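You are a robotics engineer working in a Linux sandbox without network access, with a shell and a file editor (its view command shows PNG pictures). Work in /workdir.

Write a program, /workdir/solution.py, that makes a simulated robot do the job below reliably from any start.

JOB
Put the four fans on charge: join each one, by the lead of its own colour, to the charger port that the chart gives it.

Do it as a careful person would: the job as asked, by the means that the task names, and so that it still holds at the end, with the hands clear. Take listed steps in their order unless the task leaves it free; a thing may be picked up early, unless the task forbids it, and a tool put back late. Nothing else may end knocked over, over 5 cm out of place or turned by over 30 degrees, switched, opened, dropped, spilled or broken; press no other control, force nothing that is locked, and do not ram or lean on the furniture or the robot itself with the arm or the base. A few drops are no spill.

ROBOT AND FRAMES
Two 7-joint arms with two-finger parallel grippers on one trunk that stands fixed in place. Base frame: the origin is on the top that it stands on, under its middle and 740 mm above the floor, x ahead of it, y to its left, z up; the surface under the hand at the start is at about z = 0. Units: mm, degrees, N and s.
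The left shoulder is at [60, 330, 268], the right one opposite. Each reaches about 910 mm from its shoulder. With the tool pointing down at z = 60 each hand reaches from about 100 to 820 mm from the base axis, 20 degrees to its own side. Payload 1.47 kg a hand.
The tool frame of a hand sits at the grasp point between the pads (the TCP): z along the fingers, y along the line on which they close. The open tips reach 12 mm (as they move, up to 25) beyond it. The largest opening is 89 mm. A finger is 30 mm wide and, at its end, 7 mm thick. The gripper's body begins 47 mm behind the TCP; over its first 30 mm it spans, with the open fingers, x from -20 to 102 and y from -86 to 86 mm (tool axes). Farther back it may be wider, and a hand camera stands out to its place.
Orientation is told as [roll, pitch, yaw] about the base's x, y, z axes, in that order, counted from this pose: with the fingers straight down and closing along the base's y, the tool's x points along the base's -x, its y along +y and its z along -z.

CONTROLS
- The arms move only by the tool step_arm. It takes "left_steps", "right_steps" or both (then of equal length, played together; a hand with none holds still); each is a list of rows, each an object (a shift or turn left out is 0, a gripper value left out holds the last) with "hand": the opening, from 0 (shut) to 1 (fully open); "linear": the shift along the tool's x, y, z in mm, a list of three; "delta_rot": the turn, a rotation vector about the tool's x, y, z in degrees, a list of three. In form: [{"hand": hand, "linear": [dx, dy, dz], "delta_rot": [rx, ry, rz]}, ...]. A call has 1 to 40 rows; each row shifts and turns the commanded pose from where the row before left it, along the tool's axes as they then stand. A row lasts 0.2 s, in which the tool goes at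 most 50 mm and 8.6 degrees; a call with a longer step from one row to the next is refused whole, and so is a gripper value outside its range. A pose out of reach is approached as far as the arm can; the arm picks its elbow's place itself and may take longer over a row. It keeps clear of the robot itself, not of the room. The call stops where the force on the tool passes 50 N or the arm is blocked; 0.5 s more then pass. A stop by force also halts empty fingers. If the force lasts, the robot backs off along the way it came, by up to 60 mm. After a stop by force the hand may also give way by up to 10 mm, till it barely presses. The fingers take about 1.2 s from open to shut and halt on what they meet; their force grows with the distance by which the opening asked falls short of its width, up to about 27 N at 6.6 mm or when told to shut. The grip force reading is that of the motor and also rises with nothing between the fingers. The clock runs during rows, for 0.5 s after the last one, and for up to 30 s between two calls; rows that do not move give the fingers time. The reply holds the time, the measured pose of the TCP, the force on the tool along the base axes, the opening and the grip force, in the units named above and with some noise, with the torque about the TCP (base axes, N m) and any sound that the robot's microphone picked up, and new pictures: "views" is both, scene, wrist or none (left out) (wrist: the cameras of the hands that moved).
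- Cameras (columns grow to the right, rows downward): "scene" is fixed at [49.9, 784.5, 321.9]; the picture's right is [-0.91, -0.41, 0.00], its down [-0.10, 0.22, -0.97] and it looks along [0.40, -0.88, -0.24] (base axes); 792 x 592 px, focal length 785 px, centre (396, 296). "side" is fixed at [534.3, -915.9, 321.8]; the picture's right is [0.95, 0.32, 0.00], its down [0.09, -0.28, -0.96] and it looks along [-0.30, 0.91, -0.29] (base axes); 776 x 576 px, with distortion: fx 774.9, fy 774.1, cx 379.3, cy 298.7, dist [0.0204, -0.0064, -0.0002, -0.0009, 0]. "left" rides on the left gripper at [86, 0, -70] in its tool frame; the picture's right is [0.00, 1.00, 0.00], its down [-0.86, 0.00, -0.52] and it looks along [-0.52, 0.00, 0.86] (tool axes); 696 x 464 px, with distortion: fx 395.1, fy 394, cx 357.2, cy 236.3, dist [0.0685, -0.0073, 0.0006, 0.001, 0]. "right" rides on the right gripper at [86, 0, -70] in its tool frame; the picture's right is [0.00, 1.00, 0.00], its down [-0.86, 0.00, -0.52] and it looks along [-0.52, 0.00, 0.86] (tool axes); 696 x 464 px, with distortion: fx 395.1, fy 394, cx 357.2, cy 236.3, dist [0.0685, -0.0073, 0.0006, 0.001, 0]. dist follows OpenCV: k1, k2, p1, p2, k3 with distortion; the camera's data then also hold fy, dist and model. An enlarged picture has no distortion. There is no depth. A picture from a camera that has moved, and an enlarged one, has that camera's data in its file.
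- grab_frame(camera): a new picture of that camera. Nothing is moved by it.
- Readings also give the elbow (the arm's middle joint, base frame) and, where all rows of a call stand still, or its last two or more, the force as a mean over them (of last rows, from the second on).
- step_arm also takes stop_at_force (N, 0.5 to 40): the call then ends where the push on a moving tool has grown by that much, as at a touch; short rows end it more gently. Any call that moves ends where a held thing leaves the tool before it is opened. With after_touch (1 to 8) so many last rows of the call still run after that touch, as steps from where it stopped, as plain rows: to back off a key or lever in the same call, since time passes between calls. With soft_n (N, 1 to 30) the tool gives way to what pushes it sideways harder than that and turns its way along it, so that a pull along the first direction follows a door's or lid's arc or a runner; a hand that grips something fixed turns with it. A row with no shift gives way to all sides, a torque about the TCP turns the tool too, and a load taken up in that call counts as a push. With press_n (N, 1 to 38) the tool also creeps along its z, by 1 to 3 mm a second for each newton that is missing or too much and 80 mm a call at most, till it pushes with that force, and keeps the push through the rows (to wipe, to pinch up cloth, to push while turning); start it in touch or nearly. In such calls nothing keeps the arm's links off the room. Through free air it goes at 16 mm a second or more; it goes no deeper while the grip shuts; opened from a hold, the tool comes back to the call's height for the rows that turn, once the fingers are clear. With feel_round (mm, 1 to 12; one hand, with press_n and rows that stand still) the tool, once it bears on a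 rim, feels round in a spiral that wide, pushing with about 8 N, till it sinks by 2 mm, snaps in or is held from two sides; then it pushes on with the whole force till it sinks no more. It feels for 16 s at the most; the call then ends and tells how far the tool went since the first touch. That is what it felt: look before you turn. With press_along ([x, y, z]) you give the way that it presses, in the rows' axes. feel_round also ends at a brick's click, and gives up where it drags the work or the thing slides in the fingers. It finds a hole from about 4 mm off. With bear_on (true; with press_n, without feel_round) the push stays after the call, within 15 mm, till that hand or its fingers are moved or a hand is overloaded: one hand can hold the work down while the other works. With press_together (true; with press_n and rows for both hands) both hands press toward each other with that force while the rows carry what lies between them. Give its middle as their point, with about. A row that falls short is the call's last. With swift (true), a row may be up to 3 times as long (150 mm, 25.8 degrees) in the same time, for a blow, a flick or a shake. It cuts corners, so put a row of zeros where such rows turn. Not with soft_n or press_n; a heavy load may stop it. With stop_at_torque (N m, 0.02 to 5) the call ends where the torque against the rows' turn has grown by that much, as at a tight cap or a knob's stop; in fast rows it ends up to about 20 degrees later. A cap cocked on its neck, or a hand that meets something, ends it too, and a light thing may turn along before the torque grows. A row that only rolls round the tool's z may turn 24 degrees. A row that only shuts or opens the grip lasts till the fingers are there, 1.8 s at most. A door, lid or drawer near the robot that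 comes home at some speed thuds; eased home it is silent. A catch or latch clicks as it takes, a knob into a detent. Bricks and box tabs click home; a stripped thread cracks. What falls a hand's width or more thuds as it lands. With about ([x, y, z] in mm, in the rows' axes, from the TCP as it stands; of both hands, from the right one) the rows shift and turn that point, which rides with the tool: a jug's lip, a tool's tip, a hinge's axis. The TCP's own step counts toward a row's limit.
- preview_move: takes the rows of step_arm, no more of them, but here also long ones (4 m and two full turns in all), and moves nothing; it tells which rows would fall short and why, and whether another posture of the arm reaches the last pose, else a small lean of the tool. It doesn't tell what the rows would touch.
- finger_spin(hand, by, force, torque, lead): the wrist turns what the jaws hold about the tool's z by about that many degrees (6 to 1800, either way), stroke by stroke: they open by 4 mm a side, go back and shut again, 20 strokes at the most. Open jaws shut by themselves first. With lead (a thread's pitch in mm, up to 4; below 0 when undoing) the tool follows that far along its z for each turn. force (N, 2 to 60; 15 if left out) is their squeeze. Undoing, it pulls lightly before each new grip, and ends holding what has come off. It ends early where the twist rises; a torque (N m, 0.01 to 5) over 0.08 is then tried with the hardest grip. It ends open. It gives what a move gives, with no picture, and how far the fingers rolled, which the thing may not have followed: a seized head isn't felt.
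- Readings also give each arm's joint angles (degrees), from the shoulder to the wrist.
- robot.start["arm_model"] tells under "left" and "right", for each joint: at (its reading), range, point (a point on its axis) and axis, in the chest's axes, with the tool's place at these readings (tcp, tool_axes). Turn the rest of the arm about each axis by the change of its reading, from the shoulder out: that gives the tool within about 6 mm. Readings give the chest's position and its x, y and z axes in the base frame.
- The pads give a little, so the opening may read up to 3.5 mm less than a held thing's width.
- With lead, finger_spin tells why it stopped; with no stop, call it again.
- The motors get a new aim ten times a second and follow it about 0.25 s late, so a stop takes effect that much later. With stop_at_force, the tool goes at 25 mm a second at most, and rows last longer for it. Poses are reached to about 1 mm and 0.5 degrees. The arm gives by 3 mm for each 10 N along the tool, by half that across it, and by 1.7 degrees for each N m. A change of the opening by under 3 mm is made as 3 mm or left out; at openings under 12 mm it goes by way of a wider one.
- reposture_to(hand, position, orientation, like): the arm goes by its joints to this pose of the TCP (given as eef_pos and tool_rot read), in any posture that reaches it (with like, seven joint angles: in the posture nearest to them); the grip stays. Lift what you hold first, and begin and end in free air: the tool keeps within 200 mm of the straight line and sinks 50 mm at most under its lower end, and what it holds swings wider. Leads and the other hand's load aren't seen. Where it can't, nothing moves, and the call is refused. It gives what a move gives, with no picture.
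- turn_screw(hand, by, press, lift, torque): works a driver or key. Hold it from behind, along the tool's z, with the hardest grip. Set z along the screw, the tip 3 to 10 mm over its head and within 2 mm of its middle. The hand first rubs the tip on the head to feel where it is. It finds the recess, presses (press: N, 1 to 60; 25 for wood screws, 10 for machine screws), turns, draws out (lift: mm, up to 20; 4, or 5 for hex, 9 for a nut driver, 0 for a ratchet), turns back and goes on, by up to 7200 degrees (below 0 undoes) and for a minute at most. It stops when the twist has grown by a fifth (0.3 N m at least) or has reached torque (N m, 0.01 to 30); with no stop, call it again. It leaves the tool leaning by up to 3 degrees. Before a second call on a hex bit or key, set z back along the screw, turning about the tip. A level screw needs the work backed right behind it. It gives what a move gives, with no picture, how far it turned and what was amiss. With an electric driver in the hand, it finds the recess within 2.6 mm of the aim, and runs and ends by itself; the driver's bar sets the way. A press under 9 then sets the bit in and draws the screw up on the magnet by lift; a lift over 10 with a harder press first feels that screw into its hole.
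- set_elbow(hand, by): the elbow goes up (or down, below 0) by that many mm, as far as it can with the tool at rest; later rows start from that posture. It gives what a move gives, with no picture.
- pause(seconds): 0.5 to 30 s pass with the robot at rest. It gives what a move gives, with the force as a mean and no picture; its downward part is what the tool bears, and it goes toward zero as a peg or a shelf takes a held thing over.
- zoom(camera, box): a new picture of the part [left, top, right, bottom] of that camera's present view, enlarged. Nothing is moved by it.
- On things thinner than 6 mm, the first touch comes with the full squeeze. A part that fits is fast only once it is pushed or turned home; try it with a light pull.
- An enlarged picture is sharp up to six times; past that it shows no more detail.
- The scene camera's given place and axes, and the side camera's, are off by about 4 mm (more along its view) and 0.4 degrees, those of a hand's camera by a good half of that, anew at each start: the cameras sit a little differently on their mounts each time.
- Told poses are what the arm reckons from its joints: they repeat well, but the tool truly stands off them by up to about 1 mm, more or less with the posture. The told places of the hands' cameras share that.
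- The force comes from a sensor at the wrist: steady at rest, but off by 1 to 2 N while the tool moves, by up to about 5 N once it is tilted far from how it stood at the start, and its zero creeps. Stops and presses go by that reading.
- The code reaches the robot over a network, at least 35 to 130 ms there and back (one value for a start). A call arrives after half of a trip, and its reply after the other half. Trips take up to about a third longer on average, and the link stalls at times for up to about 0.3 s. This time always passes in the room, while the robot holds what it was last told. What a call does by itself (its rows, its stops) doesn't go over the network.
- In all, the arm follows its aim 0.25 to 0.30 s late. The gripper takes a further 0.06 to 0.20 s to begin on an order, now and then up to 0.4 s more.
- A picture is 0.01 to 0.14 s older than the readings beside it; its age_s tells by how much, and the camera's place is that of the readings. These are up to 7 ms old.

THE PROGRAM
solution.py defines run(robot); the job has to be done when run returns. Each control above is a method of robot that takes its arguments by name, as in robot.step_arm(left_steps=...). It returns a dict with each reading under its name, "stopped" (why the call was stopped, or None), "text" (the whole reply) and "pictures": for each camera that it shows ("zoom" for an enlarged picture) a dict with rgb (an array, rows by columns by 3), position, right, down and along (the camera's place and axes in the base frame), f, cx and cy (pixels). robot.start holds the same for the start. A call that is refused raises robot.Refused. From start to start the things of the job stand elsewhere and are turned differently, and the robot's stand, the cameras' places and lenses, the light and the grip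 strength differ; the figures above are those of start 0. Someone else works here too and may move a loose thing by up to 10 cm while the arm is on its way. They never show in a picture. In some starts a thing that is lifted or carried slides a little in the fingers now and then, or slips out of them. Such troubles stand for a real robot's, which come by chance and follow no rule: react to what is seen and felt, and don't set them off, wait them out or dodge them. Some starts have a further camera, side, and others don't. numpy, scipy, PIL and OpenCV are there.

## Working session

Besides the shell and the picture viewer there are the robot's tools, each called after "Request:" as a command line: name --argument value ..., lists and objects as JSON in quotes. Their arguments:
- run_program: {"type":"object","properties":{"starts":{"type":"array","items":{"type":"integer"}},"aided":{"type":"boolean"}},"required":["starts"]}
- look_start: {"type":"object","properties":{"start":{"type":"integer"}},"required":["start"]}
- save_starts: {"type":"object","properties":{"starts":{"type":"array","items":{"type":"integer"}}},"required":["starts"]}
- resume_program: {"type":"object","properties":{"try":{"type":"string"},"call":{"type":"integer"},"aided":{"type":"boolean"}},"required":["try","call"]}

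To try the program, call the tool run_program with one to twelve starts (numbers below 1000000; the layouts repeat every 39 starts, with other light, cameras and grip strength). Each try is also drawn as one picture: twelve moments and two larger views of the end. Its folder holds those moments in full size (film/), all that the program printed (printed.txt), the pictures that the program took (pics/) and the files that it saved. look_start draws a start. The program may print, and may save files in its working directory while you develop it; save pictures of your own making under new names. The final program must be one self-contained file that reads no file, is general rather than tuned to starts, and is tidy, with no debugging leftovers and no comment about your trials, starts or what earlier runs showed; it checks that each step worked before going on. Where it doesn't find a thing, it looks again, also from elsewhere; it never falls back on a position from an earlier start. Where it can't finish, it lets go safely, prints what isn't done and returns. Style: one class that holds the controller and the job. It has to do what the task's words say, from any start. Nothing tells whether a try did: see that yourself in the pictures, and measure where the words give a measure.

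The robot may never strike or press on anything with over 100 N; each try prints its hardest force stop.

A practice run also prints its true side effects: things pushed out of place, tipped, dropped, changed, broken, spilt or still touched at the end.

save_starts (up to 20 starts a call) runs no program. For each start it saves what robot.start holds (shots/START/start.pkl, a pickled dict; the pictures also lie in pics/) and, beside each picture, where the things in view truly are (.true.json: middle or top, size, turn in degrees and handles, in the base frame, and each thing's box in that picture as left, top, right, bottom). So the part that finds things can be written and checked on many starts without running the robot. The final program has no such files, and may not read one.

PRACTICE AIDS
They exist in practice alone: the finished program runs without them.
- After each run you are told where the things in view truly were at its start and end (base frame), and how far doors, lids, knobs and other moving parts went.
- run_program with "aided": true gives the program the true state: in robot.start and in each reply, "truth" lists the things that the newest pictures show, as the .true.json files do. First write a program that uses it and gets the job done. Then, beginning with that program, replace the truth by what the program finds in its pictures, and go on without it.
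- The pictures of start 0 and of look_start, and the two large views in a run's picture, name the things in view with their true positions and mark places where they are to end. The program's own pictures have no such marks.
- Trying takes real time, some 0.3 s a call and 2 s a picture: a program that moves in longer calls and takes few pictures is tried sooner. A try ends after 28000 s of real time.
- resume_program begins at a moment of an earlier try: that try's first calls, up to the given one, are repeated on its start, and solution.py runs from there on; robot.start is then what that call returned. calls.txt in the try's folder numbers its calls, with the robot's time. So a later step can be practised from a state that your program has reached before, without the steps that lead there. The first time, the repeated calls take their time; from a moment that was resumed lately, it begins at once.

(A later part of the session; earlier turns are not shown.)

```bash
cd /workdir && cat build.sh && ./build.sh && wc -l solution.py src/*.py && python -c "import solution" && grep -n "DEBUG" solution.py; ls
```

```text
#!/bin/sh
cd /workdir && cat src/a_head.py src/b_see.py src/b2_things.py src/c_move.py ${1:-src/d_job.py} > solution.py && python -m pyflakes solution.py 2>/dev/null; python -c "import solution"
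  1906 solution.py
   230 src/a_head.py
   365 src/b2_things.py
   167 src/b_see.py
   441 src/c_move.py
   703 src/d_job.py
  3812 total
449:        fits[-1].contrast = contrast.max()  # DEBUG
654:    plug.raw = np.degrees(np.arcsin(fit.axes[2, :2])), middle[2] - resting  # DEBUG
710:        best.all = np.array([f.support for f in fits])  # DEBUG
865:import time  # DEBUG
866:def log(*things):  # DEBUG
867:    np.set_printoptions(precision=2, suppress=True, linewidth=200)  # DEBUG
868:    with open("log.txt", "a") as file:  # DEBUG
869:        print(*[round(float(t), 2) if isinstance(t, (float, np.floating)) else t for t in things], file=file)  # DEBUG
879:        self.calls = 0  # DEBUG
880:        self.truth = {}  # DEBUG
910:        self.calls += 1  # DEBUG
911:        if self.state["time"] > 1900: raise TimeoutError  # DEBUG
912:        heard = [line for line in self.state["text"].split("\n") if "heard" in line]  # DEBUG
913:        if heard or self.state["stopped"]: log("      #", self.calls, control, heard, str(self.state["stopped"])[:150])  # DEBUG
917:            log("   LOST", self.pose(held.hand).place, self.opening(held.hand))  # DEBUG
959:            log("   short", poses[-1].place, self.pose(hand).place - poses[-1].place, self.state["text"][:300].replace("\n", " "))  # DEBUG
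994:        self.calls += 1  # DEBUG
995:        log("      pic", self.calls, hand, "cam", camera.place.round(3).tolist(), camera.axes.round(6).tolist())  # DEBUG
1011:        reply = self.robot.zoom(camera=hand, box=box); self.truth = {t["name"]: t for t in (reply.get("truth") or [])}  # DEBUG
1012:        return self.taken(hand, reply["pictures"]["zoom"])  # DEBUG
1148:                import sys; log("   refused", hand, tcp[-1].round(), np.degrees(joints).round(), str(sys.exc_info()[1])[:200])  # DEBUG
1150:            log("      at", self.calls, hand, self.state["time"], tcp[-1].round(), np.degrees(joints).round(), np.abs(np.degrees(self.joints(hand) - joints)).max().round(), self.force(hand))  # DEBUG
1152:                log("   astray", self.distance(hand, poses[-1]), self.state["text"][:300].replace("\n", " "))  # DEBUG
1219:                log("mount", hand, lens.place, np.degrees(turn_between(np.eye(3), lens.axes)), self.gains[hand])  # DEBUG
1235:            log("survey", x, y, self.ports and self.ports[0].place, {c: (f.place, np.degrees(heading_of(f.axes[:, 0])).round(1)) for c, f in found.items()})  # DEBUG
1255:            log("chart", chart)  # DEBUG
1290:            for plug in plugs: log("   seen", plug.colour, plug.kind, plug.flat, plug.place, np.degrees(heading_of(plug.axes[:, 0])), plug.all)  # DEBUG
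1321:        log("   pieces", len(points), end, [(body_middle(p).round(), round(p.along), round(np.degrees(heading_of(p.axes[:, 0])))) for p in pieces])  # DEBUG
1371:                log("   plan", option.hand, np.degrees(option.grip.tilt), option.cost, np.degrees(option.pick).round(), for_socket and np.degrees(option.seat).round())  # DEBUG
1397:        log("   lying", seen.flat, seen.support, seen.place)  # DEBUG
1400:            t = self.truth.get(f"{seen.kind} {seen.colour} plug")  # DEBUG
1401:            log("   stereo", *seen.raw, t and (90 - t["tilt"], t["centre"][2]))  # DEBUG
1402:        log("   close", seen.kind, seen.flat, seen.place, np.degrees(heading_of(seen.axes[:, 0])), np.degrees(seen.axes[2, 0]), seen.support)  # DEBUG
1430:        log("   touch", miss, self.force(hand))  # DEBUG
1445:            log("   shut", self.pose(hand).place - grasp.place, self.force(hand), self.opening(hand))  # DEBUG
1447:            self.picture(hand)  # DEBUG
1462:        t = self.truth.get(f"{guess.kind} {guess.colour} plug")  # DEBUG
1463:        log("   tight", compose(inverted(guess), fit).place, fit.support, t and (compose(inverted(compose(self.pose(hand), fit)), Record(place=np.array(t["centre"]), axes=np.eye(3))).place, t["tilt"]))  # DEBUG
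1525:        log("   spots", np.array([t[0] for t in tried]))  # DEBUG
1535:        log("   carried", self.pose(hand).place)  # DEBUG
1549:            log("   lay", plug.place, np.degrees(heading_of(plug.axes[:, 0])), tool.place)  # DEBUG
1552:            log("   laid", self.pose(hand).place - tool.place, self.force(hand))  # DEBUG
1590:            log("   slot", slot and (slot.place, np.degrees(heading_of(slot.axes[:, 0])).round(1), slot.contrast.round(2), slot.support.round(2)), covered)  # DEBUG
1598:        log("   socket", found.place, crossed and not clear)  # DEBUG
1624:        log("   sweep", run, touched, height, self.pose(hand).place - skim.place, self.force(hand))  # DEBUG
1634:                log("   stir stopped", shift, self.pose(hand).place - skim.place)  # DEBUG
1643:        log("      own", leads_on(view, slot), socket.kind == "small" and own_lead_on(view, slot))  # DEBUG
1663:                log("   aside", aside)  # DEBUG
1685:        log("      feed", depth, self.pose(hand).place - self.aim.place, self.force(hand) - unloaded, "SNAP" * self.heard("snap"))  # DEBUG
1721:        self.aim = self.over(socket, 0)  # DEBUG
1725:        log("   push", offset, self.pose(hand).place - self.aim.place)  # DEBUG
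1740:        log("   pushed", offset, snapped, met, met - height_at(PROBING_FORCE), max(pushes), heights[-1], self.pose(hand).place - self.aim.place, left)  # DEBUG
1754:                log("   depth", found, self.depth_error)  # DEBUG
1758:        self.picture(hand)  # DEBUG
1823:            log("   awkward", why)  # DEBUG
1840:                log("   inspect", key, slot and (slot.contrast, slot.support))  # DEBUG
1863:        log("order", order)  # DEBUG
1869:            log("==", key, self.calls, self.state["time"], time.process_time())  # DEBUG
1874:                log("SETBACK", key, why)  # DEBUG
1891:        except TimeoutError:  # DEBUG
1892:            return print("TIMEOUT", [(c[0] + k[0], (c, k) in self.seated, [w[:18] for w in r]) for (c, k), r in setbacks.items() if len(r) > 1 or (c, k) not in self.seated])  # DEBUG
1902:        print([(c[0] + k[0], r[:-1]) for (c, k), r in setbacks.items() if len(r) > 1])  # DEBUG
a_.py
build.sh
cal1.py
cal2.py
cl.py
dv.py
e1.py
e2.py
e3.py
e4.py
ed.sh
ed_.py
exp.sh
exp1.py
exp2.py
exp3.py
exp4.py
exp5.py
fake.py
fx.py
keep.pkl
kin.py
kl.sh
lg.sh
lib.py
lv.py
m1.py
m10.py
m11.py
m12.py
m13.py
m14.py
m15.py
m16.py
m17.py
m18.py
m19.py
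m2.py
m20.py
m21.py
m22.py
m23.py
m24.py
m25.py
m26.py
m27.py
m28.py
m29.py
m3.py
m30.py
m31.py
m4.py
m40.py
m41.py
m42.py
m43.py
m44.py
m45.py
m5.py
m6.py
m7.py
m8.py
m9.py
ms.py
p1.py
p10.py
p2.py
p3.py
p4.py
p5.py
p6.py
p7.py
p8.py
p9.py
pics
pk.py
ps.py
runs
sd.py
sh.py
sheet.py
shots
sm.py
solution.py
src
src_v1
src_v2
src_v3
src_v4
src_v5
start0
t1.py
t2.py
t3.py
tights.pkl
tl.py
v
```

```bash
cd /workdir && cat src/a_head.py src/b_see.py
```

```text
"""Puts four hand fans on charge, each by the lead of its colour, at the port that the chart names.

The hand cameras find the fans, the charger, the chart and the plugs. A plug is pinched by its
sides with the hand aslant, turned nose down, measured in the fingers against its socket and
pushed home until it snaps. Lengths are in mm, forces in N; angles are in radians unless named
otherwise.
"""
from contextlib import suppress
from itertools import compress, islice
from types import SimpleNamespace as Record

import cv2
import numpy as np
from scipy.ndimage import gaussian_filter1d
from scipy.optimize import least_squares
from scipy.sparse.csgraph import dijkstra
from scipy.spatial import ConvexHull, cKDTree
from scipy.spatial.transform import Rotation

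HANDS = ("left", "right")
SIDE = {"left": 1, "right": -1}
UP = np.array([0.0, 0.0, 1.0])
FINGERS_DOWN = np.diag([-1.0, 1.0, -1.0])

# For each colour: its range of hue (degrees), its least saturation, and the weights of red, green
# and blue that make it stand out from the bench and from grey things.
COLOURS = {"pink": Record(hue=(310, 365), saturation=0.17, weights=(1.0, -1.0, 0.0)),
           "teal": Record(hue=(176, 192), saturation=0.33, weights=(-1.0, 0.0, 1.0)),
           "yellow": Record(hue=(34, 68), saturation=0.33, weights=(0.5, 0.5, -1.0)),
           "blue": Record(hue=(207, 235), saturation=0.28, weights=(0.0, -1.0, 1.0))}

# A plug's frame lies in the middle of its body's front face: x towards the nose, and z upwards as
# it lay on the bench, flat or on its side. "slot" is the breadth and length of its socket.
PLUGS = {"large": Record(width=17.0, nose=9.0, slot=(5.6, 13.3)),
         "small": Record(width=13.0, nose=6.5, slot=(5.0, 10.9))}
BODY_LENGTH, BODY_THICKNESS, BODY_ROUNDING, BOOT_LENGTH, CORD_THICKNESS = 28.0, 9.0, 2.0, 10.0, 3.5
PORT_COUNT, PORT_PITCH, CHARGER_TOP = 6, 36.0, 30.0
CHARGER_HALF, PORT_OFFSET = (36.0, 120.0), 10.0
FAN_TOP, FAN_HEAD_OFFSET, FAN_HEAD_RADIUS, HANDLE_LENGTH, HANDLE_HALF_WIDTH = 42.2, 56.0, 46.0, 65.0, 17.5
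# The chart leans back; its rows are counted up from its foot, their icons left of its middle.
CHART_LEAN, CHART_HALF_WIDTH, CHART_LENGTH = np.radians(31.0), 211.0, 310.0
CHART_ROWS, ICON_OFFSET, DIGIT_HEIGHT = (51.5, 110.5, 170.0, 229.0), 166.0, 34.0
DIGITS = {1: "...### ###### ###### ..#### ..#### ..#### ..#### ..#### ..#### ..####",
          2: ".####. ###### ##..## ##..## ...### ..###. ..##.. .##... ###### ######",
          3: ".####. ###### ##..## ....## ..###. ..#### ....## ##..## ###### .####.",
          4: "..###. ..###. .####. .####. .#.##. ##.##. ###### ###### ...##. ...##.",
          5: "###### ###### ##.... #####. ###### ....## ....## ##..## ###### .####.",
          6: ".####. ###### ##..## ##.... #####. ###### ##..## ##..## ###### .####."}

PATCH_STEP = 0.15

FULL_OPENING = 88.8
FINGER_HALF_WIDTH, FINGER_TIP, PAD_GIVE = 15.0, 25.0, 3.2
# The edges of the open finger at +y that its hand's camera sees against the background.
FINGER_EDGES = np.array([[(-14.1, 44.64, -10), (-14.1, 44.64, 8)], [(-11, 44.64, 11.02), (12, 44.64, 11.02)],
                         [(15, 47.5, 11.31), (15, 51.5, 11.31)], [(15, 52.57, 10), (15, 52.57, -1)],
                         [(12, 55.67, -8), (12, 55.67, -22)]])
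# How far the fingers slant down to a lying plug, and how high the hand hovers over its work.
SEATING_TILTS, CARRYING_TILTS = np.radians([27.0, 32.0, 38.0, 45.0]), np.radians([60.0, 90.0, 35.0, 20.0])
PICK_HOVER, SOCKET_HOVER, NOSE_HOVER = 70.0, 110.0, 6.0
# How far behind a plug's front face the fingers stay, and how far back they may bear at the most.
FRONT_LEFT_FREE, REARMOST_GRIP = 3.5, 23.0
# How far a plug may be taken from the socket of its other end, with its lead still slack.
SLACK_REACH = 330.0
# The robot keeps a hand this far from the axis of its arm's column, and by a margin more from the other's.
COLUMN_KEEP_OUT, OTHER_ARM_MARGIN = 84.0, 20.0
# Where a slot is felt for: aside, and along the direction that the camera measures worst.
PROBES = np.array([(0, 0), (0, 1.2), (0, -1.2), (0, 2.4), (0, -2.4), (1.1, 0.6), (-1.1, -0.6),
                   (1.1, -0.6), (-1.1, 0.6), (0, 3.6), (0, -3.6)])
PROBING_FORCE, SEATING_FORCE = 7.0, 21.0
MOST_ATTEMPTS, MOST_SWEEPS = 12, 3
# The cost of a plan up to which it counts as easy.
EASY_COST = 2.2
EASY_POSTURE = np.radians([60.0, 0.0, -40.0, 125.0, 0.0, 80.0])
NO_POSTURES = np.empty((0, 7)), np.empty(0)


# ---------------------------------------------------------------------------------------------
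# Geometry

def unit(vector):
    vector = np.asarray(vector, float)
    return vector / np.linalg.norm(vector, axis=-1, keepdims=True)


def level(angle):
    """The level unit vector at this angle from the base's x."""
    return np.array([np.cos(angle), np.sin(angle), 0.0])


def frame(x, z):
    """The axes (as columns) with this x and with z as near as can be to the given one."""
    x = unit(x)
    y = unit(np.cross(z, x))
    return np.stack([x, y, np.cross(x, y)], 1)


def upright(heading):
    return frame(level(heading), UP)


def heading_of(vector):
    return np.arctan2(vector[1], vector[0])


def turn(vector):
    return Rotation.from_rotvec(vector).as_matrix()


def turn_between(first, second):
    """The rotation vector, in the first frame's axes, that takes it to the second."""
    return Rotation.from_matrix(first.T @ second).as_rotvec()


def compose(outer, inner):
    """The pose inner, given in the frame of the pose outer, in the frame that outer is given in."""
    return changed(inner, place=outer.place + outer.axes @ inner.place, axes=outer.axes @ inner.axes)


def inverted(pose):
    return Record(place=-pose.place @ pose.axes, axes=pose.axes.T)


def changed(record, **fields):
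    return Record(**{**vars(record), **fields})


def prism(middle, half, axes=None, rounding=0.0):
    """An obstacle: a box whose outline in x and y is grown by the rounding."""
    return np.concatenate([middle, half, [rounding], (np.eye(3) if axes is None else axes).ravel()])


def distance_to(prisms, points):
    """The signed distance from each point to the nearest prism."""
    nearest = np.full(points.shape[:-1], np.inf)
    for solid in prisms:
        gap = np.abs((points - solid[:3]) @ solid[7:].reshape(3, 3)) - solid[3:6]
        flat = (np.hypot(np.maximum(gap[..., 0], 0), np.maximum(gap[..., 1], 0))
                + np.minimum(np.maximum(gap[..., 0], gap[..., 1]), 0) - solid[6])
        nearest = np.minimum(nearest, np.hypot(np.maximum(flat, 0), np.maximum(gap[..., 2], 0))
                             + np.minimum(np.maximum(flat, gap[..., 2]), 0))
    return nearest


# ---------------------------------------------------------------------------------------------
# The arm

def arm_chain(model, chest, chest_axes):
    """The joints of one arm in the base frame."""
    axes = unit(np.array(model["axis"]) @ chest_axes)
    cross = np.array([np.cross(np.eye(3), axis) for axis in axes])
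    tool = np.array(model["tool_axes"]) @ chest_axes
    low, high = np.radians(model["range"]).T
    return Record(zero=np.radians(model["at"]), low=low, high=high, axes=axes, cross=cross,
                  points=np.array(model["point"]) @ chest_axes + chest,
                  tcp=np.array(model["tcp"]) @ chest_axes + chest, tool=frame(tool[0], tool[2]))


def forward(chain, joints):
    """The TCP, the tool's axes, the joints' places and their axes, for any number of postures."""
    change = joints - chain.zero
    spin = np.broadcast_to(np.eye(3), joints.shape[:-1] + (3, 3))
    shift = np.zeros(joints.shape[:-1] + (3,))
    points, axes = [], []
    for i, cross in enumerate(chain.cross):
        points.append(spin @ chain.points[i] + shift)
        axes.append(spin @ chain.axes[i])
        angle = change[..., i, None, None]
        spin = spin @ (np.eye(3) + np.sin(angle) * cross + (1 - np.cos(angle)) * (cross @ cross))
        shift = points[-1] - spin @ chain.points[i]
    return spin @ chain.tcp + shift, spin @ chain.tool, np.stack(points, -2), np.stack(axes, -2)


def inverse(chain, joints, position, tool=None, rounds=25):
    """Moves each posture to the pose (to the position alone without tool); tells which arrived.

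    The last joint is left free to pass its range.
    """
    for remaining in range(rounds, -1, -1):
        tcp, now, points, axes = forward(chain, joints)
        error = (position - tcp) / 300
        jacobian = np.cross(axes, tcp[:, None] - points) / 300
        if tool is not None:
            twist = Rotation.from_matrix(tool @ now.swapaxes(1, 2)).as_rotvec()
            error, jacobian = np.hstack([error, twist]), np.concatenate([jacobian, axes], 2)
        arrived = np.linalg.norm(error, axis=1) < 1e-3
        if arrived.all() or not remaining:
            return joints, arrived
        damped = jacobian.swapaxes(1, 2) @ jacobian + 1e-3 * np.eye(error.shape[1])
        step = (jacobian @ np.linalg.solve(damped, error[..., None]))[..., 0]
        joints = joints + step * np.minimum(1, 0.5 / (np.abs(step).max(1, keepdims=True) + 1e-9))
        joints[:, :6] = np.clip(joints[:, :6], chain.low[:6], chain.high[:6])


def joint_margin(chain, joints):
    return np.minimum(joints - chain.low, chain.high - joints).min(-1)


def hand_spheres(opening):
    """Spheres (x, y, z, radius in the tool's frame) that cover the hand, with a margin."""
    half = opening / 2
    paired = [(x, half + 3.5, z, 3.5) for x in (-11.5, 0, 11.5) for z in (21.5, 8, -6)]
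    paired += [(0, half + 7, 11, 7), (0, half + 8, -4, 9), (0, half + 17, -22, 14),
               (0, half / 2 + 35, -40, 14), (6, 24, -62, 30), (4, 22, -95, 35), (1, 14, -130, 41),
               (-43, 9, -89, 19), (-43, 9, -109, 19)]
    single = [(93, 0, -81, 22), (72, 0, -97, 11), (52, 0, -110, 11),
              (0, 0, -170, 48), (0, 0, -210, 52), (0, 0, -250, 56)]
    return np.array(paired + [(x, -y, z, r) for x, y, z, r in paired] + single, float)


def arm_spheres(points):
    """The middles and radii of spheres that cover the forearm and the elbow."""
    elbow, wrist = points[..., 3, None, :], points[..., 5, None, :]
    share = np.array([0.0, 0.25, 0.5, 0.75, 1.0])[:, None]
    return wrist + share * (elbow - wrist), np.array([72.0, 68.0, 62.0, 75.0, 100.0])


def robot_solids(chains):
    """The robot's fixed parts: the mast between the arms and their columns."""
    lean = np.radians(15.0)
    pole = np.array([-np.sin(lean), 0, np.cos(lean)])
    solids = [prism([0, 0, 21], [0, 0, 21], rounding=56), prism([0, 0, 65], [0, 0, 25], rounding=48),
              prism([-18, 0, 99], [96, 30, 12]),
              prism(np.array([-3, 0, 110]) + 400 * pole, [0, 0, 400], frame(np.cross([0, 1, 0], pole), pole), 24)]
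    for chain in chains:
        x, y, z = chain.points[0]
        solids += [prism([x, y, 6], [0, 0, 6], rounding=64), prism([x - 65, y, 35], [30, 25, 25]),
                   prism([x, y, z / 2], [0, 0, z / 2], rounding=48),
                   prism([x, y, z - 5], [0, 0, 55], rounding=62)]
    return solids


# ---------------------------------------------------------------------------------------------
# Pictures

def as_view(picture):
    """A picture with its camera, as the robot tells it."""
    axes = frame(picture["right"], picture["along"])
    return Record(rgb=picture["rgb"].astype(np.float32) / 255, axes=axes,
                  place=np.array(picture["position"], float),
                  focal=np.array([picture["f"], picture.get("fy", picture["f"])]),
                  centre=np.array([picture["cx"], picture["cy"]]),
                  dist=np.array(picture.get("dist", np.zeros(5)), float))


def project(view, points):
    local = (points - view.place) @ view.axes
    depth = np.maximum(local[..., 2], 1.0)
    x, y = np.clip(local[..., 0] / depth, -1.8, 1.8), np.clip(local[..., 1] / depth, -1.8, 1.8)
    k1, k2, p1, p2, k3 = view.dist
    square = x * x + y * y
    gain = 1 + square * (k1 + square * (k2 + square * k3))
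    bent = np.stack([x * gain + 2 * p1 * x * y + p2 * (square + 2 * x * x),
                     y * gain + p1 * (square + 2 * y * y) + 2 * p2 * x * y], -1)
    return bent * view.focal + view.centre


def in_picture(view, pixels, border=0.0):
    size = np.array(view.rgb.shape[1::-1]) - 1
    return ((pixels >= border) & (pixels <= size - border)).all(-1)


def pixel_size(view, point):
    """How many mm a pixel covers at the point."""
    return max((point - view.place) @ view.axes[:, 2], 1.0) / view.focal[0]


def sample(image, pixels):
    """The image's values at a grid of pixels; zero outside."""
    pixels = pixels.astype(np.float32)
    return cv2.remap(image, pixels[..., 0], pixels[..., 1], cv2.INTER_LINEAR)


def grid(half, step):
    """The x of a grid's columns and the y of its rows, each as a grid."""
    return np.meshgrid(*(np.arange(-round(h / step), round(h / step) + 1) * step for h in half))


def rectify(view, middle, axes, half, step):
    """The view laid flat on a plane, and its points: columns run along the axes' x, rows along y."""
    xs, ys = grid(half, step)
    points = middle + xs[..., None] * axes[:, 0] + ys[..., None] * axes[:, 1]
    blur = max(0.5 * step / pixel_size(view, middle), 0.6)
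    return sample(cv2.GaussianBlur(view.rgb, (0, 0), blur), project(view, points)), points


def at_height(view, point, height):
    """Where the line of sight through the point has this height."""
    return view.place + (point - view.place) * (height - view.place[2]) / (point[..., 2:] - view.place[2])


def white_balance(images):
    """The gains that make the bright, nearly grey parts of the images grey."""
    pixels = np.concatenate([image.reshape(-1, 3) for image in images])
    top = pixels.max(1)
    grey = pixels[(top > 0.4) & (top < 0.97) & (pixels.min(1) > 0.8 * top)]
    return np.median(grey[:, 1:2] / grey, axis=0) if len(grey) > 500 else np.ones(3, np.float32)


def tint(rgb, colour):
    """How far each pixel leans to the colour; it is linear, so blurred edges keep their place."""
    return rgb @ np.float32(COLOURS[colour].weights)


def colour_mask(rgb, colour):
    hue, saturation, value = cv2.split(cv2.cvtColor(rgb, cv2.COLOR_RGB2HSV))
    low, high = COLOURS[colour].hue
    return ((hue - low) % 360 < high - low) & (saturation > COLOURS[colour].saturation) & (value > 0.15)


def white_mask(rgb):
    top = rgb.max(-1)
    grey = (rgb.min(-1) > 0.8 * top) & (top > 0.25)
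    return grey & (top > 0.6 * np.percentile(top[grey], 90)) if grey.any() else grey


def disc(radius):
    size = 2 * int(round(radius)) + 1
    return cv2.getStructuringElement(cv2.MORPH_ELLIPSE, (size, size))


def match_shape(mask, points, covers, reach, margin, headings):
    """The best place and heading of a flat shape on a rectified mask, and a score of at most 1.

    covers(x, y) tells the shape's footprint, which lies within the reach; around it, a band as
    wide as the margin has to be bare.
    """
    step = np.linalg.norm(points[0, 1] - points[0, 0])
    xs, ys = grid((reach + margin,) * 2, step)
    best = Record(score=-np.inf)
    for heading in headings:
        cos, sin = np.cos(heading), np.sin(heading)
        inside = covers(xs * cos + ys * sin, ys * cos - xs * sin)
        band = cv2.dilate(inside.astype(np.uint8), disc(margin / step)).astype(bool) & ~inside
        weights = (inside / inside.sum() - band / band.sum()).astype(np.float32)
        scores = cv2.filter2D(mask.astype(np.float32), -1, weights, borderType=cv2.BORDER_CONSTANT)
        at = np.unravel_index(scores.argmax(), scores.shape)
        if scores[at] > best.score:
            best = Record(score=float(scores[at]), place=points[at], heading=heading)
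    return best


def edge_offsets(signal, pixels, normals, reach):
    """How far along its normal from each pixel the signal falls most steeply, and how steeply."""
    steps = np.arange(-np.ceil(reach) - 2, np.ceil(reach) + 2.1, 0.5)
    profiles = sample(signal, pixels[:, None] + steps[:, None] * normals[:, None])
    fall = -gaussian_filter1d(profiles, 2.0, axis=1, order=1, mode="nearest")
    at = fall[:, 4:-4].argmax(1) + 4
    before, peak, after = (fall[np.arange(len(at)), at + i] for i in (-1, 0, 1))
    bend = np.minimum(before - 2 * peak + after, -1e-9)
    return steps[at] + 0.5 * np.clip(0.5 * (before - after) / bend, -0.5, 0.5), peak


def fit_outline(views, signal_of, outline, place, axes, spread, reaches):
    """Moves a rigid model until its outline lies where the pictures' signal falls; tells its new pose.

    outline(eye) gives points of the outline as seen from the eye, each with a second point just
    beside it that has the model to its right; all in the model's frame. spread is how far the
    model may be off (three shifts, three turns) and the reaches (mm) narrow the search in turn.
    "support" is the share of the outline that has found an edge.
    """
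    def pixels_of(view, local, change):
        return project(view, place + (change[:3] + local @ turn(change[3:]).T) @ axes.T)

    def misfit_in(view, signal, start, reach):
        local, beside = outline(((view.place - place) @ axes - start[:3]) @ turn(start[3:]))
        size = pixel_size(view, place + local.mean(0) @ axes.T)
        pixels = pixels_of(view, local, start)
        normals = unit(pixels_of(view, beside, start) - pixels) @ [[0, -1], [1, 0]]
        offsets, strength = edge_offsets(signal, pixels, normals, max(reach / size, 1.5))
        seen = in_picture(view, pixels, 3) & (strength > max(0.2 * np.percentile(strength, 75), 0.002))
        targets, slack = pixels + offsets[:, None] * normals, max(reach / size / 4, 0.4)

        def misfit(change):
            misses = ((pixels_of(view, local, change) - targets) * normals).sum(1) / slack
            return np.where(seen, np.sign(misses) * np.sqrt(np.log1p(misses ** 2)), 2.0)
        return misfit

    signals = [cv2.GaussianBlur(signal_of(view.rgb), (0, 0), 0.7) for view in views]
    spread, change = np.array(spread, float), np.zeros(6)
    for reach in reaches:
        misfits = [misfit_in(view, signal, change, reach) for view, signal in zip(views, signals)]
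        solved = least_squares(lambda scaled: np.concatenate([misfit(scaled * spread) for misfit in misfits] + [scaled]),
                               change / spread, method="lm")
        change = solved.x * spread
    support = (np.abs(solved.fun[:-6]) < 1.2).mean()
    return Record(place=place + axes @ change[:3], axes=axes @ turn(change[3:]), support=support)


def along_segments(starts, ends, spacing):
    """Points along the segments, and for each a point a little farther on."""
    points, beside = [], []
    for start, end in zip(starts, ends):
        count = max(int(np.linalg.norm(end - start) / spacing), 1)
        points.append(start + (np.arange(count)[:, None] + 0.5) / count * (end - start))
        beside.append(points[-1] + 0.2 * unit(end - start))
    return np.vstack(points), np.vstack(beside)
```

```bash
cd /workdir && cat src/c_move.py
```

```text
# ---------------------------------------------------------------------------------------------
# Grips and obstacles

def grip_at(tilt, height, behind):
    """The tool's pose in the frame of a lying thing of this height, pinched with this slant.

    The fingers' lower corner stays just off the bench, so far behind the thing's front face.
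    """
    sin, cos = np.sin(tilt), np.cos(tilt)
    axes = frame([sin, 0, cos], [cos, 0, -sin])
    corner = np.array([-behind, 0, 1.0 - height / 2])
    return Record(place=corner + axes @ [FINGER_HALF_WIDTH, 0, -FINGER_TIP], axes=axes, tilt=tilt)


def seating_grips(plug):
    """Grips that leave the front of the plug free for its socket; the best first."""
    return [grip_at(tilt, plug.height, min(2 * FINGER_HALF_WIDTH * np.sin(tilt) + FRONT_LEFT_FREE, REARMOST_GRIP))
            for tilt in SEATING_TILTS]


def carrying_grips(thing):
    """Grips from either end of a thing that only has to be laid elsewhere; the best first."""
    about_face = Record(place=np.array([-BODY_LENGTH, 0, 0]), axes=upright(np.pi))
    grips = [grip_at(tilt, thing.height, BODY_LENGTH / 2 + FINGER_HALF_WIDTH * np.sin(tilt) ** 4)
             for tilt in CARRYING_TILTS]
    return [either for grip in grips for either in (grip, compose(about_face, grip))]


def neck_of(plug):
    """The piece of a lying plug's lead just behind its boot, as a thing to pinch."""
    along = BODY_LENGTH + BOOT_LENGTH + 6
    return changed(shifted(plug, [BODY_LENGTH / 2 - along, 0, 0]), across=CORD_THICKNESS, along=along, plug=plug)


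def seated_tools(socket, held):
    """The two poses of the tool in which the held plug is home in the socket."""
    face = socket.axes[:, 0 if held.flat else 1]
    return [compose(Record(place=socket.place, axes=frame(-UP, way * face)), inverted(held)) for way in (1, -1)]


def moved(pose, shift):
    return changed(pose, place=pose.place + shift)


def raised(pose, height):
    return moved(pose, UP * height)


def shifted(pose, along_its_axes):
    return moved(pose, pose.axes @ along_its_axes)


def other_hand(hand):
    return HANDS[hand == "left"]


def hand_near(point):
    return HANDS[int(point[1] < 0)]


def other_end(key):
    colour, kind = key
    return colour, "small" if kind == "large" else "large"


def joined(postures):
    """Several pairs of postures and their costs as one."""
    return [np.concatenate(part) for part in zip(*postures)]


def furniture_solids(fans, ports, chart):
    """The fans on their tray, the charger, and the chart with all that lies behind it."""
    def standing(thing, x, half, top, rounding=0.0):
        middle = (thing.place + thing.axes[:, 0] * x) * [1, 1, 0]
        return prism(middle, [*half, top], thing.axes, rounding)

    solids = []
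    for fan in fans:
        solids += [standing(fan, 9, (107, 62), 10), standing(fan, -33, (53, HANDLE_HALF_WIDTH), FAN_TOP),
                   standing(fan, -40, (12, 32), 30)]
        solids += [standing(fan, 58.5, (0, 0), top, radius) for radius, top in ((46, 42), (36, 48), (28, 52))]
    charger = changed(ports[0], place=np.mean([port.place for port in ports], 0))
    solids += [standing(charger, -PORT_OFFSET, CHARGER_HALF, CHARGER_TOP), standing(charger, -PORT_OFFSET, (12, 143), 6)]
    axes = chart_axes(chart.heading)
    solids += [prism(chart.foot + axes @ [0, -CHART_LENGTH / 2, 150], [CHART_HALF_WIDTH, CHART_LENGTH / 2, 150], axes),
               standing(Record(place=chart.foot, axes=upright(chart.heading)), 330, (100, 2000), 2000)]
    return solids


# ---------------------------------------------------------------------------------------------
# The controller and the job

class Setback(Exception):
    """A step did not work."""


class Awkward(Setback):
    """A thing can't be taken where it lies."""


import time  # DEBUG
def log(*things):  # DEBUG
    np.set_printoptions(precision=2, suppress=True, linewidth=200)  # DEBUG
    with open("log.txt", "a") as file:  # DEBUG
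        print(*[round(float(t), 2) if isinstance(t, (float, np.floating)) else t for t in things], file=file)  # DEBUG
class FanCharging:
    """The robot's controls, the planning of its moves, and the job.

    A key is a plug's colour and kind; it also names the socket that the plug belongs in.
    """

    def __init__(self, robot):
        self.robot = robot
        self.state = robot.start
        self.calls = 0  # DEBUG
        self.truth = {}  # DEBUG
        chest, chest_axes = np.array(self.state["chest position"]), np.array(self.state["chest axes"])
        self.chain = {h: arm_chain(self.state["arm_model"][h], chest, chest_axes) for h in HANDS}
        self.lens = {h: self.in_tool(h, as_view(self.state["pictures"][h])) for h in HANDS}
        self.gains = {h: np.ones(3, np.float32) for h in HANDS}
        self.solids = robot_solids(self.chain.values())
        self.solids += [prism(picture["position"], [40, 40, 40])
                        for name, picture in self.state["pictures"].items() if name not in HANDS]
        self.columns = {h: prism(chain.points[0] * [1, 1, 0], [0, 0, chain.points[0][2]], rounding=COLUMN_KEEP_OUT)
                        for h, chain in self.chain.items()}
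        self.furniture = [prism([550, 0, 0], [400, 450, 210]), prism([730, 0, 0], [250, 450, 290]),
                          prism([830, 0, 0], [200, 2000, 2000])]
        self.random = np.random.default_rng(0)
        self.fans, self.ports, self.chart, self.sockets = {}, None, None, {}
        self.seated, self.jammed = set(), set()
        self.known_seats = {}
        self.last_seen = {}
        self.mishaps, self.balked = [], []
        self.out_of_reach = {h: [] for h in HANDS}
        self.depth_error = dict.fromkeys(HANDS, 0.0)
        self.leads = np.empty((0, 3))
        self.held = None
        self.popped = False

    # -----------------------------------------------------------------------------------------
    # Readings and controls

    def act(self, control, **arguments):
        """Works a control, and notices if a plug is pulled out or lost meanwhile."""
        self.state = getattr(self.robot, control)(**arguments)
        self.calls += 1  # DEBUG
        if self.state["time"] > 1900: raise TimeoutError  # DEBUG
        heard = [line for line in self.state["text"].split("\n") if "heard" in line]  # DEBUG
        if heard or self.state["stopped"]: log("      #", self.calls, control, heard, str(self.state["stopped"])[:150])  # DEBUG
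        self.popped |= self.heard("pop")
        held = self.held
        if held and ("left the tool" in str(self.state["stopped"]) or self.opening(held.hand) < held.across - PAD_GIVE):
            log("   LOST", self.pose(held.hand).place, self.opening(held.hand))  # DEBUG
            self.held, self.last_seen[held.key] = None, self.pose(held.hand).place
            self.set_opening(held.hand, held.across + 12)
            self.lift(held.hand, 30)
            raise Setback("it slipped out of the fingers")

    def heard(self, sound):
        return any("heard" in line and sound in line for line in self.state["text"].splitlines())

    def pose(self, hand):
        angles = Rotation.from_euler("xyz", self.state[f"{hand}_tool_rot"], degrees=True)
        return Record(place=np.array(self.state[f"{hand}_eef_pos"]), axes=angles.as_matrix() @ FINGERS_DOWN)

    def joints(self, hand):
        return np.radians(self.state[f"{hand}_joint angles"])

    def force(self, hand):
        return np.array(self.state[f"{hand}_force"])

    def opening(self, hand):
        return self.state[f"{hand}_grip_width"]

    def in_tool(self, hand, pose):
        return compose(inverted(self.pose(hand)), pose)

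    def distance(self, hand, pose):
        return np.linalg.norm(self.pose(hand).place - pose.place)

    def set_opening(self, hand, width):
        self.act("step_arm", **{f"{hand}_steps": [{"hand": float(np.clip(width / FULL_OPENING, 0, 1))}]})

    def trace(self, hand, poses, **options):
        """Moves the tool through the poses, a row for each; tells whether it was stopped or fell short."""
        rows = [{"linear": ((after.place - before.place) @ before.axes).tolist(),
                 "delta_rot": np.degrees(turn_between(before.axes, after.axes)).tolist()}
                for before, after in zip([self.pose(hand)] + poses, poses)]
        for first in range(0, len(rows), 40):
            self.act("step_arm", **{f"{hand}_steps": rows[first:first + 40]}, **options)
            if self.state["stopped"]:
                return True
        fell_short = self.distance(hand, poses[-1]) > 6
        if fell_short:
            log("   short", poses[-1].place, self.pose(hand).place - poses[-1].place, self.state["text"][:300].replace("\n", " "))  # DEBUG
            self.note_out_of_reach(hand, poses[-1].place)
        return fell_short

    def note_out_of_reach(self, hand, place):
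        self.out_of_reach[hand].append(place)
        self.known_seats.clear()

    def glide(self, hand, goal, step=30.0, still=0, **options):
        """Moves the tool along a straight line, then rests some rows; tells whether it was stopped."""
        now = self.pose(hand)
        twist = turn_between(now.axes, goal.axes)
        count = int(max(self.distance(hand, goal) / step, np.linalg.norm(twist) / 0.12)) + 1
        poses = [Record(place=now.place + share * (goal.place - now.place), axes=now.axes @ turn(share * twist))
                 for share in np.arange(1, count + 1) / count]
        return self.trace(hand, poses + [goal] * still, **options)

    def settle(self, hand, goal):
        """Moves the tool to the pose, and corrects what it is off sideways; tells whether it met something."""
        for _ in range(3):
            if self.glide(hand, goal, step=8, still=2, stop_at_force=10):
                return True
            if np.linalg.norm((self.pose(hand).place - goal.place)[:2]) < 0.35:
                break
        return False

    def lift(self, hand, height, step=30.0):
        self.glide(hand, raised(self.pose(hand), height), step)

    def rest(self):
        self.act("pause", seconds=0.5)

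    def taken(self, hand, picture):
        """A picture of the resting hand's camera as a view, with its true colours and the camera's true place."""
        view, camera = as_view(picture), compose(self.pose(hand), self.lens[hand])
        self.calls += 1  # DEBUG
        log("      pic", self.calls, hand, "cam", camera.place.round(3).tolist(), camera.axes.round(6).tolist())  # DEBUG
        rgb = np.minimum(view.rgb * self.gains[hand], self.gains[hand].min())
        return changed(view, rgb=rgb, place=camera.place, axes=camera.axes)

    def picture(self, hand):
        self.rest()
        return self.taken(hand, self.robot.grab_frame(camera=hand)["pictures"][hand])

    def close_up(self, hand, point, radius):
        """An enlarged picture of what lies within the radius of the point."""
        self.rest()
        camera = compose(self.pose(hand), self.lens[hand])
        size = np.array(camera.rgb.shape[1::-1])
        half = size * np.clip(radius / pixel_size(camera, point) / size[1], 1 / 12, 1 / 2)
        middle = np.clip(project(camera, point), half, size - half)
        box = np.round(np.concatenate([middle - half, middle + half])).astype(int).tolist()
        reply = self.robot.zoom(camera=hand, box=box); self.truth = {t["name"]: t for t in (reply.get("truth") or [])}  # DEBUG
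        return self.taken(hand, reply["pictures"]["zoom"])  # DEBUG
        return self.taken(hand, self.robot.zoom(camera=hand, box=box)["pictures"]["zoom"])

    # -----------------------------------------------------------------------------------------
    # Planning and making free moves

    def obstacles(self):
        """Everything that stands on the bench, with the plugs that are already in their sockets."""
        standing = [prism(self.sockets[key].place + UP * 22, [5, 9, 22], self.sockets[key].axes)
                    for key in self.seated]
        return self.solids + self.furniture + standing

    def anchor(self, key):
        """Where the other end of the plug's lead is plugged in, or None."""
        return self.sockets[other_end(key)].place if other_end(key) in self.seated else None

    def hand_room(self, place, axes, opening):
        """How far a hand in each of these poses stays from the obstacles."""
        spheres = hand_spheres(opening)
        middles = place[..., None, :] + spheres[:, :3] @ axes.swapaxes(-1, -2)
        return (distance_to([*self.obstacles(), *self.columns.values()], middles) - spheres[:, 3]).min(-1)

    def covering(self, hand, joints, opening):
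        """The middles and radii of the spheres that cover the hand, then the arm, in these postures."""
        tcp, tool, points, _ = forward(self.chain[hand], joints)
        spheres = hand_spheres(opening)
        links, link_radii = arm_spheres(points)
        middles = np.concatenate([tcp[..., None, :] + spheres[:, :3] @ tool.swapaxes(-1, -2), links], -2)
        return middles, np.concatenate([spheres[:, 3], link_radii])

    def clearance(self, hand, joints, opening, alone=False):
        """How far the arm stays from everything else in each posture; alone: the other arm aside."""
        middles, radii = self.covering(hand, joints, opening)
        points = forward(self.chain[hand], joints)[2]
        of_hand = np.arange(len(radii)) < len(hand_spheres(opening))
        gaps = [distance_to(self.obstacles(), middles) - radii, middles[..., 2] - radii]
        gaps += [distance_to([column], middles[..., of_hand, :]) - radii[of_hand] - OTHER_ARM_MARGIN * (owner != hand)
                 for owner, column in self.columns.items()]
        for share in (0.35, 0.7):
            upper_arm = points[..., 1, None, :] * (1 - share) + points[..., 2, None, :] * share
            gaps.append(np.linalg.norm(middles[..., of_hand, :] - upper_arm, axis=-1) - radii[of_hand] - 50)
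        if not alone:
            other = other_hand(hand)
            theirs, their_radii = self.covering(other, self.joints(other), self.opening(other))
            big, their_big = radii > 12, their_radii > 12
            apart = np.linalg.norm(middles[..., big, None, :] - theirs[their_big], axis=-1)
            gaps.append((apart - radii[big, None] - their_radii[their_big] - 20).min(-1))
        return np.concatenate(gaps, -1).min(-1)

    def postures(self, hand, pose, opening, drop=0.0, alone=False):
        """Postures that hold the pose, and the same pose lower by drop; with how awkward each is."""
        chain, position, tool = self.chain[hand], pose.place, pose.axes
        if self.hand_room(position - UP * drop, tool, opening) < 0:
            return NO_POSTURES
        seeds = self.random.uniform(np.radians([-40, -80, -110, 70, -80, 30, -180]),
                                    np.radians([150, 70, 50, 160, 80, 130, 180]), (48, 7))
        joints, arrived = inverse(chain, np.vstack([seeds, self.joints(hand)]), position, tool)
        joints = joints[arrived]
        joints[:, 6] = (joints[:, 6] + np.pi) % (2 * np.pi) - np.pi
        cost, lower = np.zeros(len(joints)), joints
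        failures = sum(np.linalg.norm((position - place)[:2]) < 50 for place in self.out_of_reach[hand])
        for depth in sorted({0.0, drop / 2, drop}):
            if not len(joints):
                break
            lower, arrived = inverse(chain, lower, position - UP * depth, tool)
            gap, margin = self.clearance(hand, lower, opening, alone), joint_margin(chain, lower)
            cost = np.maximum(cost, 8 * np.maximum(0.3 - margin, 0) + 8 * np.maximum(lower[:, 3] - 2.75, 0)
                              + 4 * np.maximum(0.6 - lower[:, 5], 0))
            fit = arrived & (gap > 0) & (margin > 0.07) & (lower[:, 3] < 2.97) & (lower[:, 5] > 0.15)
            joints, lower, cost = joints[fit], lower[fit], cost[fit]
        return joints, cost + failures + 0.25 * np.linalg.norm(joints[:, :6] - EASY_POSTURE, axis=1)

    def in_straight_reach(self, hand, goals):
        """For each pose, whether the hand gets there along a straight line without hitting anything."""
        chain, now, opening = self.chain[hand], self.pose(hand), self.opening(hand)
        shifts = np.array([goal.place - now.place for goal in goals])
        twists = np.array([turn_between(now.axes, goal.axes) for goal in goals])
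        joints, fit = np.tile(self.joints(hand), (len(goals), 1)), np.ones(len(goals), bool)
        least = min(0.0, self.clearance(hand, joints[0], opening) - 0.5)
        for share in np.linspace(0, 1, 13)[1:]:
            joints, arrived = inverse(chain, joints, now.place + share * shifts, now.axes @ turn(share * twists), 8)
            fit &= (arrived & (self.clearance(hand, joints, opening) > least)
                    & (joint_margin(chain, joints) > 0.03) & (joints[:, 3] < 2.97))
        return fit

    @staticmethod
    def effort(start, goal):
        """What a move between postures costs."""
        return 0.25 * np.linalg.norm(goal - start, axis=-1)

    def route(self, hand, start, goal, opening, alone=False):
        """Postures to pass through so that the TCP goes over an arch, or straight, and hits nothing.

        A held lead whose other end is plugged in is left slack on the way.
        """
        chain = self.chain[hand]
        anchor = self.anchor(self.held.key) if self.held and self.held.hand == hand else None
        ends = forward(chain, np.stack([start, goal]))[0]
        count = int(max(np.abs(goal - start).max() / 0.12, np.linalg.norm(ends[1] - ends[0]) / 20, 4)) + 1
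        share = np.linspace(0, 1, count)[:, None]
        least = min(0.0, self.clearance(hand, start, opening, alone) - 0.5)
        for lift in (60, 130, 0) if ends[:, 2].min() < 240 and count > 5 else (0, 60, 130):
            line = ends[0] + share * (ends[1] - ends[0]) + UP * lift * np.minimum(1, 4 * np.minimum(share, 1 - share))
            if anchor is not None:
                stretch = np.linalg.norm(line - anchor, axis=1)
                if stretch.max() > max(SLACK_REACH, stretch[0] + 10, stretch[-1] + 10):
                    continue
            path, arrived = inverse(chain, start + share * (goal - start), line)
            if not (arrived.all() and np.abs(np.diff(path, axis=0)).max() < 0.4 and path[1:, 3].max() < 3.0
                    and joint_margin(chain, path[1:]).min() > 0.01
                    and self.clearance(hand, path, opening, alone).min() > least):
                continue
            stops, at = [], 0
            while at < count - 1:
                for to in range(count - 1, at, -1):
                    cut = np.linspace(path[at], path[to], to - at + 1)
                    stray = forward(chain, cut)[0] - line[at:to + 1]
                    if (np.abs(stray).max() < 35 and stray[:, 2].min() > -10 - lift / 4
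                            and self.clearance(hand, cut, opening, alone).min() > least):
                        break
                stops.append(path[to])
                at = to
            return stops
        return None

    def follow(self, hand, stops):
        """Goes through the postures, by rows where the arm refuses; tells whether it came to the last."""
        for joints in stops:
            count = int(np.abs(joints - self.joints(hand)) @ [20, 20, 14, 14, 8, 8, 8]) + 3
            tcp, tool, _, _ = forward(self.chain[hand], np.linspace(self.joints(hand), joints, count))
            poses = [Record(place=place, axes=axes) for place, axes in zip(tcp[1:], tool[1:])]
            angles = Rotation.from_matrix(tool[-1] @ FINGERS_DOWN).as_euler("xyz", degrees=True)
            try:
                self.act("reposture_to", hand=hand, position=tcp[-1].tolist(), orientation=angles.tolist(),
                         like=np.degrees(joints).tolist())
            except self.robot.Refused:
                import sys; log("   refused", hand, tcp[-1].round(), np.degrees(joints).round(), str(sys.exc_info()[1])[:200])  # DEBUG
                self.trace(hand, poses)
            log("      at", self.calls, hand, self.state["time"], tcp[-1].round(), np.degrees(joints).round(), np.abs(np.degrees(self.joints(hand) - joints)).max().round(), self.force(hand))  # DEBUG
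            if self.state["stopped"] or self.distance(hand, poses[-1]) > 8:
                log("   astray", self.distance(hand, poses[-1]), self.state["text"][:300].replace("\n", " "))  # DEBUG
                self.note_out_of_reach(hand, forward(self.chain[hand], stops[-1])[0])
                return False
        return True

    def travel(self, hand, goals, costs):
        """Takes the hand to the best of these postures that it can get to, an empty one if need be by its home."""
        for by_home in (False, True):
            if by_home and not (len(goals) and self.held is None and self.go_home(hand)):
                break
            if self.go_straight(hand, goals, costs):
                return True
        return False

    def go_straight(self, hand, goals, costs):
        """Takes the hand to the best of these postures that has a route from where it is."""
        ranked = goals[np.argsort(costs + self.effort(self.joints(hand), goals))[:16]]
        routes = (self.route(hand, self.joints(hand), goal, self.opening(hand)) for goal in ranked)
        return any(self.follow(hand, stops) for stops in islice(filter(None, routes), 3))

    def go_home(self, hand):
        """Takes the hand out of the way, up at its own side and with the elbow outward."""
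        def elbow_inward(joints):
            points = forward(self.chain[hand], joints)[2]
            return np.maximum(SIDE[hand] * (points[..., 0, 1] - points[..., 3, 1]) + 30, 0)

        home = Record(place=np.array([300.0, SIDE[hand] * 500, 350]), axes=FINGERS_DOWN)
        if self.distance(hand, home) < 10 and elbow_inward(self.joints(hand)) < 25:
            return True
        for rise in (0, 60, 60):
            if rise:
                self.lift(hand, rise)
            turned = [changed(home, axes=upright(angle) @ home.axes) for angle in np.radians([0, 90, 180, 270])]
            goals, costs = joined(self.postures(hand, pose, FULL_OPENING) for pose in turned)
            if self.go_straight(hand, goals, costs + elbow_inward(goals) / 15):
                return True
        return False

    def look_at(self, hand, point, distance, headings=(0.0,), slant=0.0):
        """Brings the hand's camera to face the point from above; gives its picture, or None.

        A heading is the way from the camera towards the fingers; slant tips the view that way.
        """
        self.go_home(other_hand(hand))
        found = []
        for heading in headings:
            along = level(heading) * np.sin(slant) - UP * np.cos(slant)
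            camera = Record(place=point - distance * along, axes=frame(np.cross(UP, level(heading)), along))
            found.append(self.postures(hand, compose(camera, inverted(self.lens[hand])), FULL_OPENING + 20))
        if not self.travel(hand, *joined(found)):
            return None
        return self.picture(hand)
```

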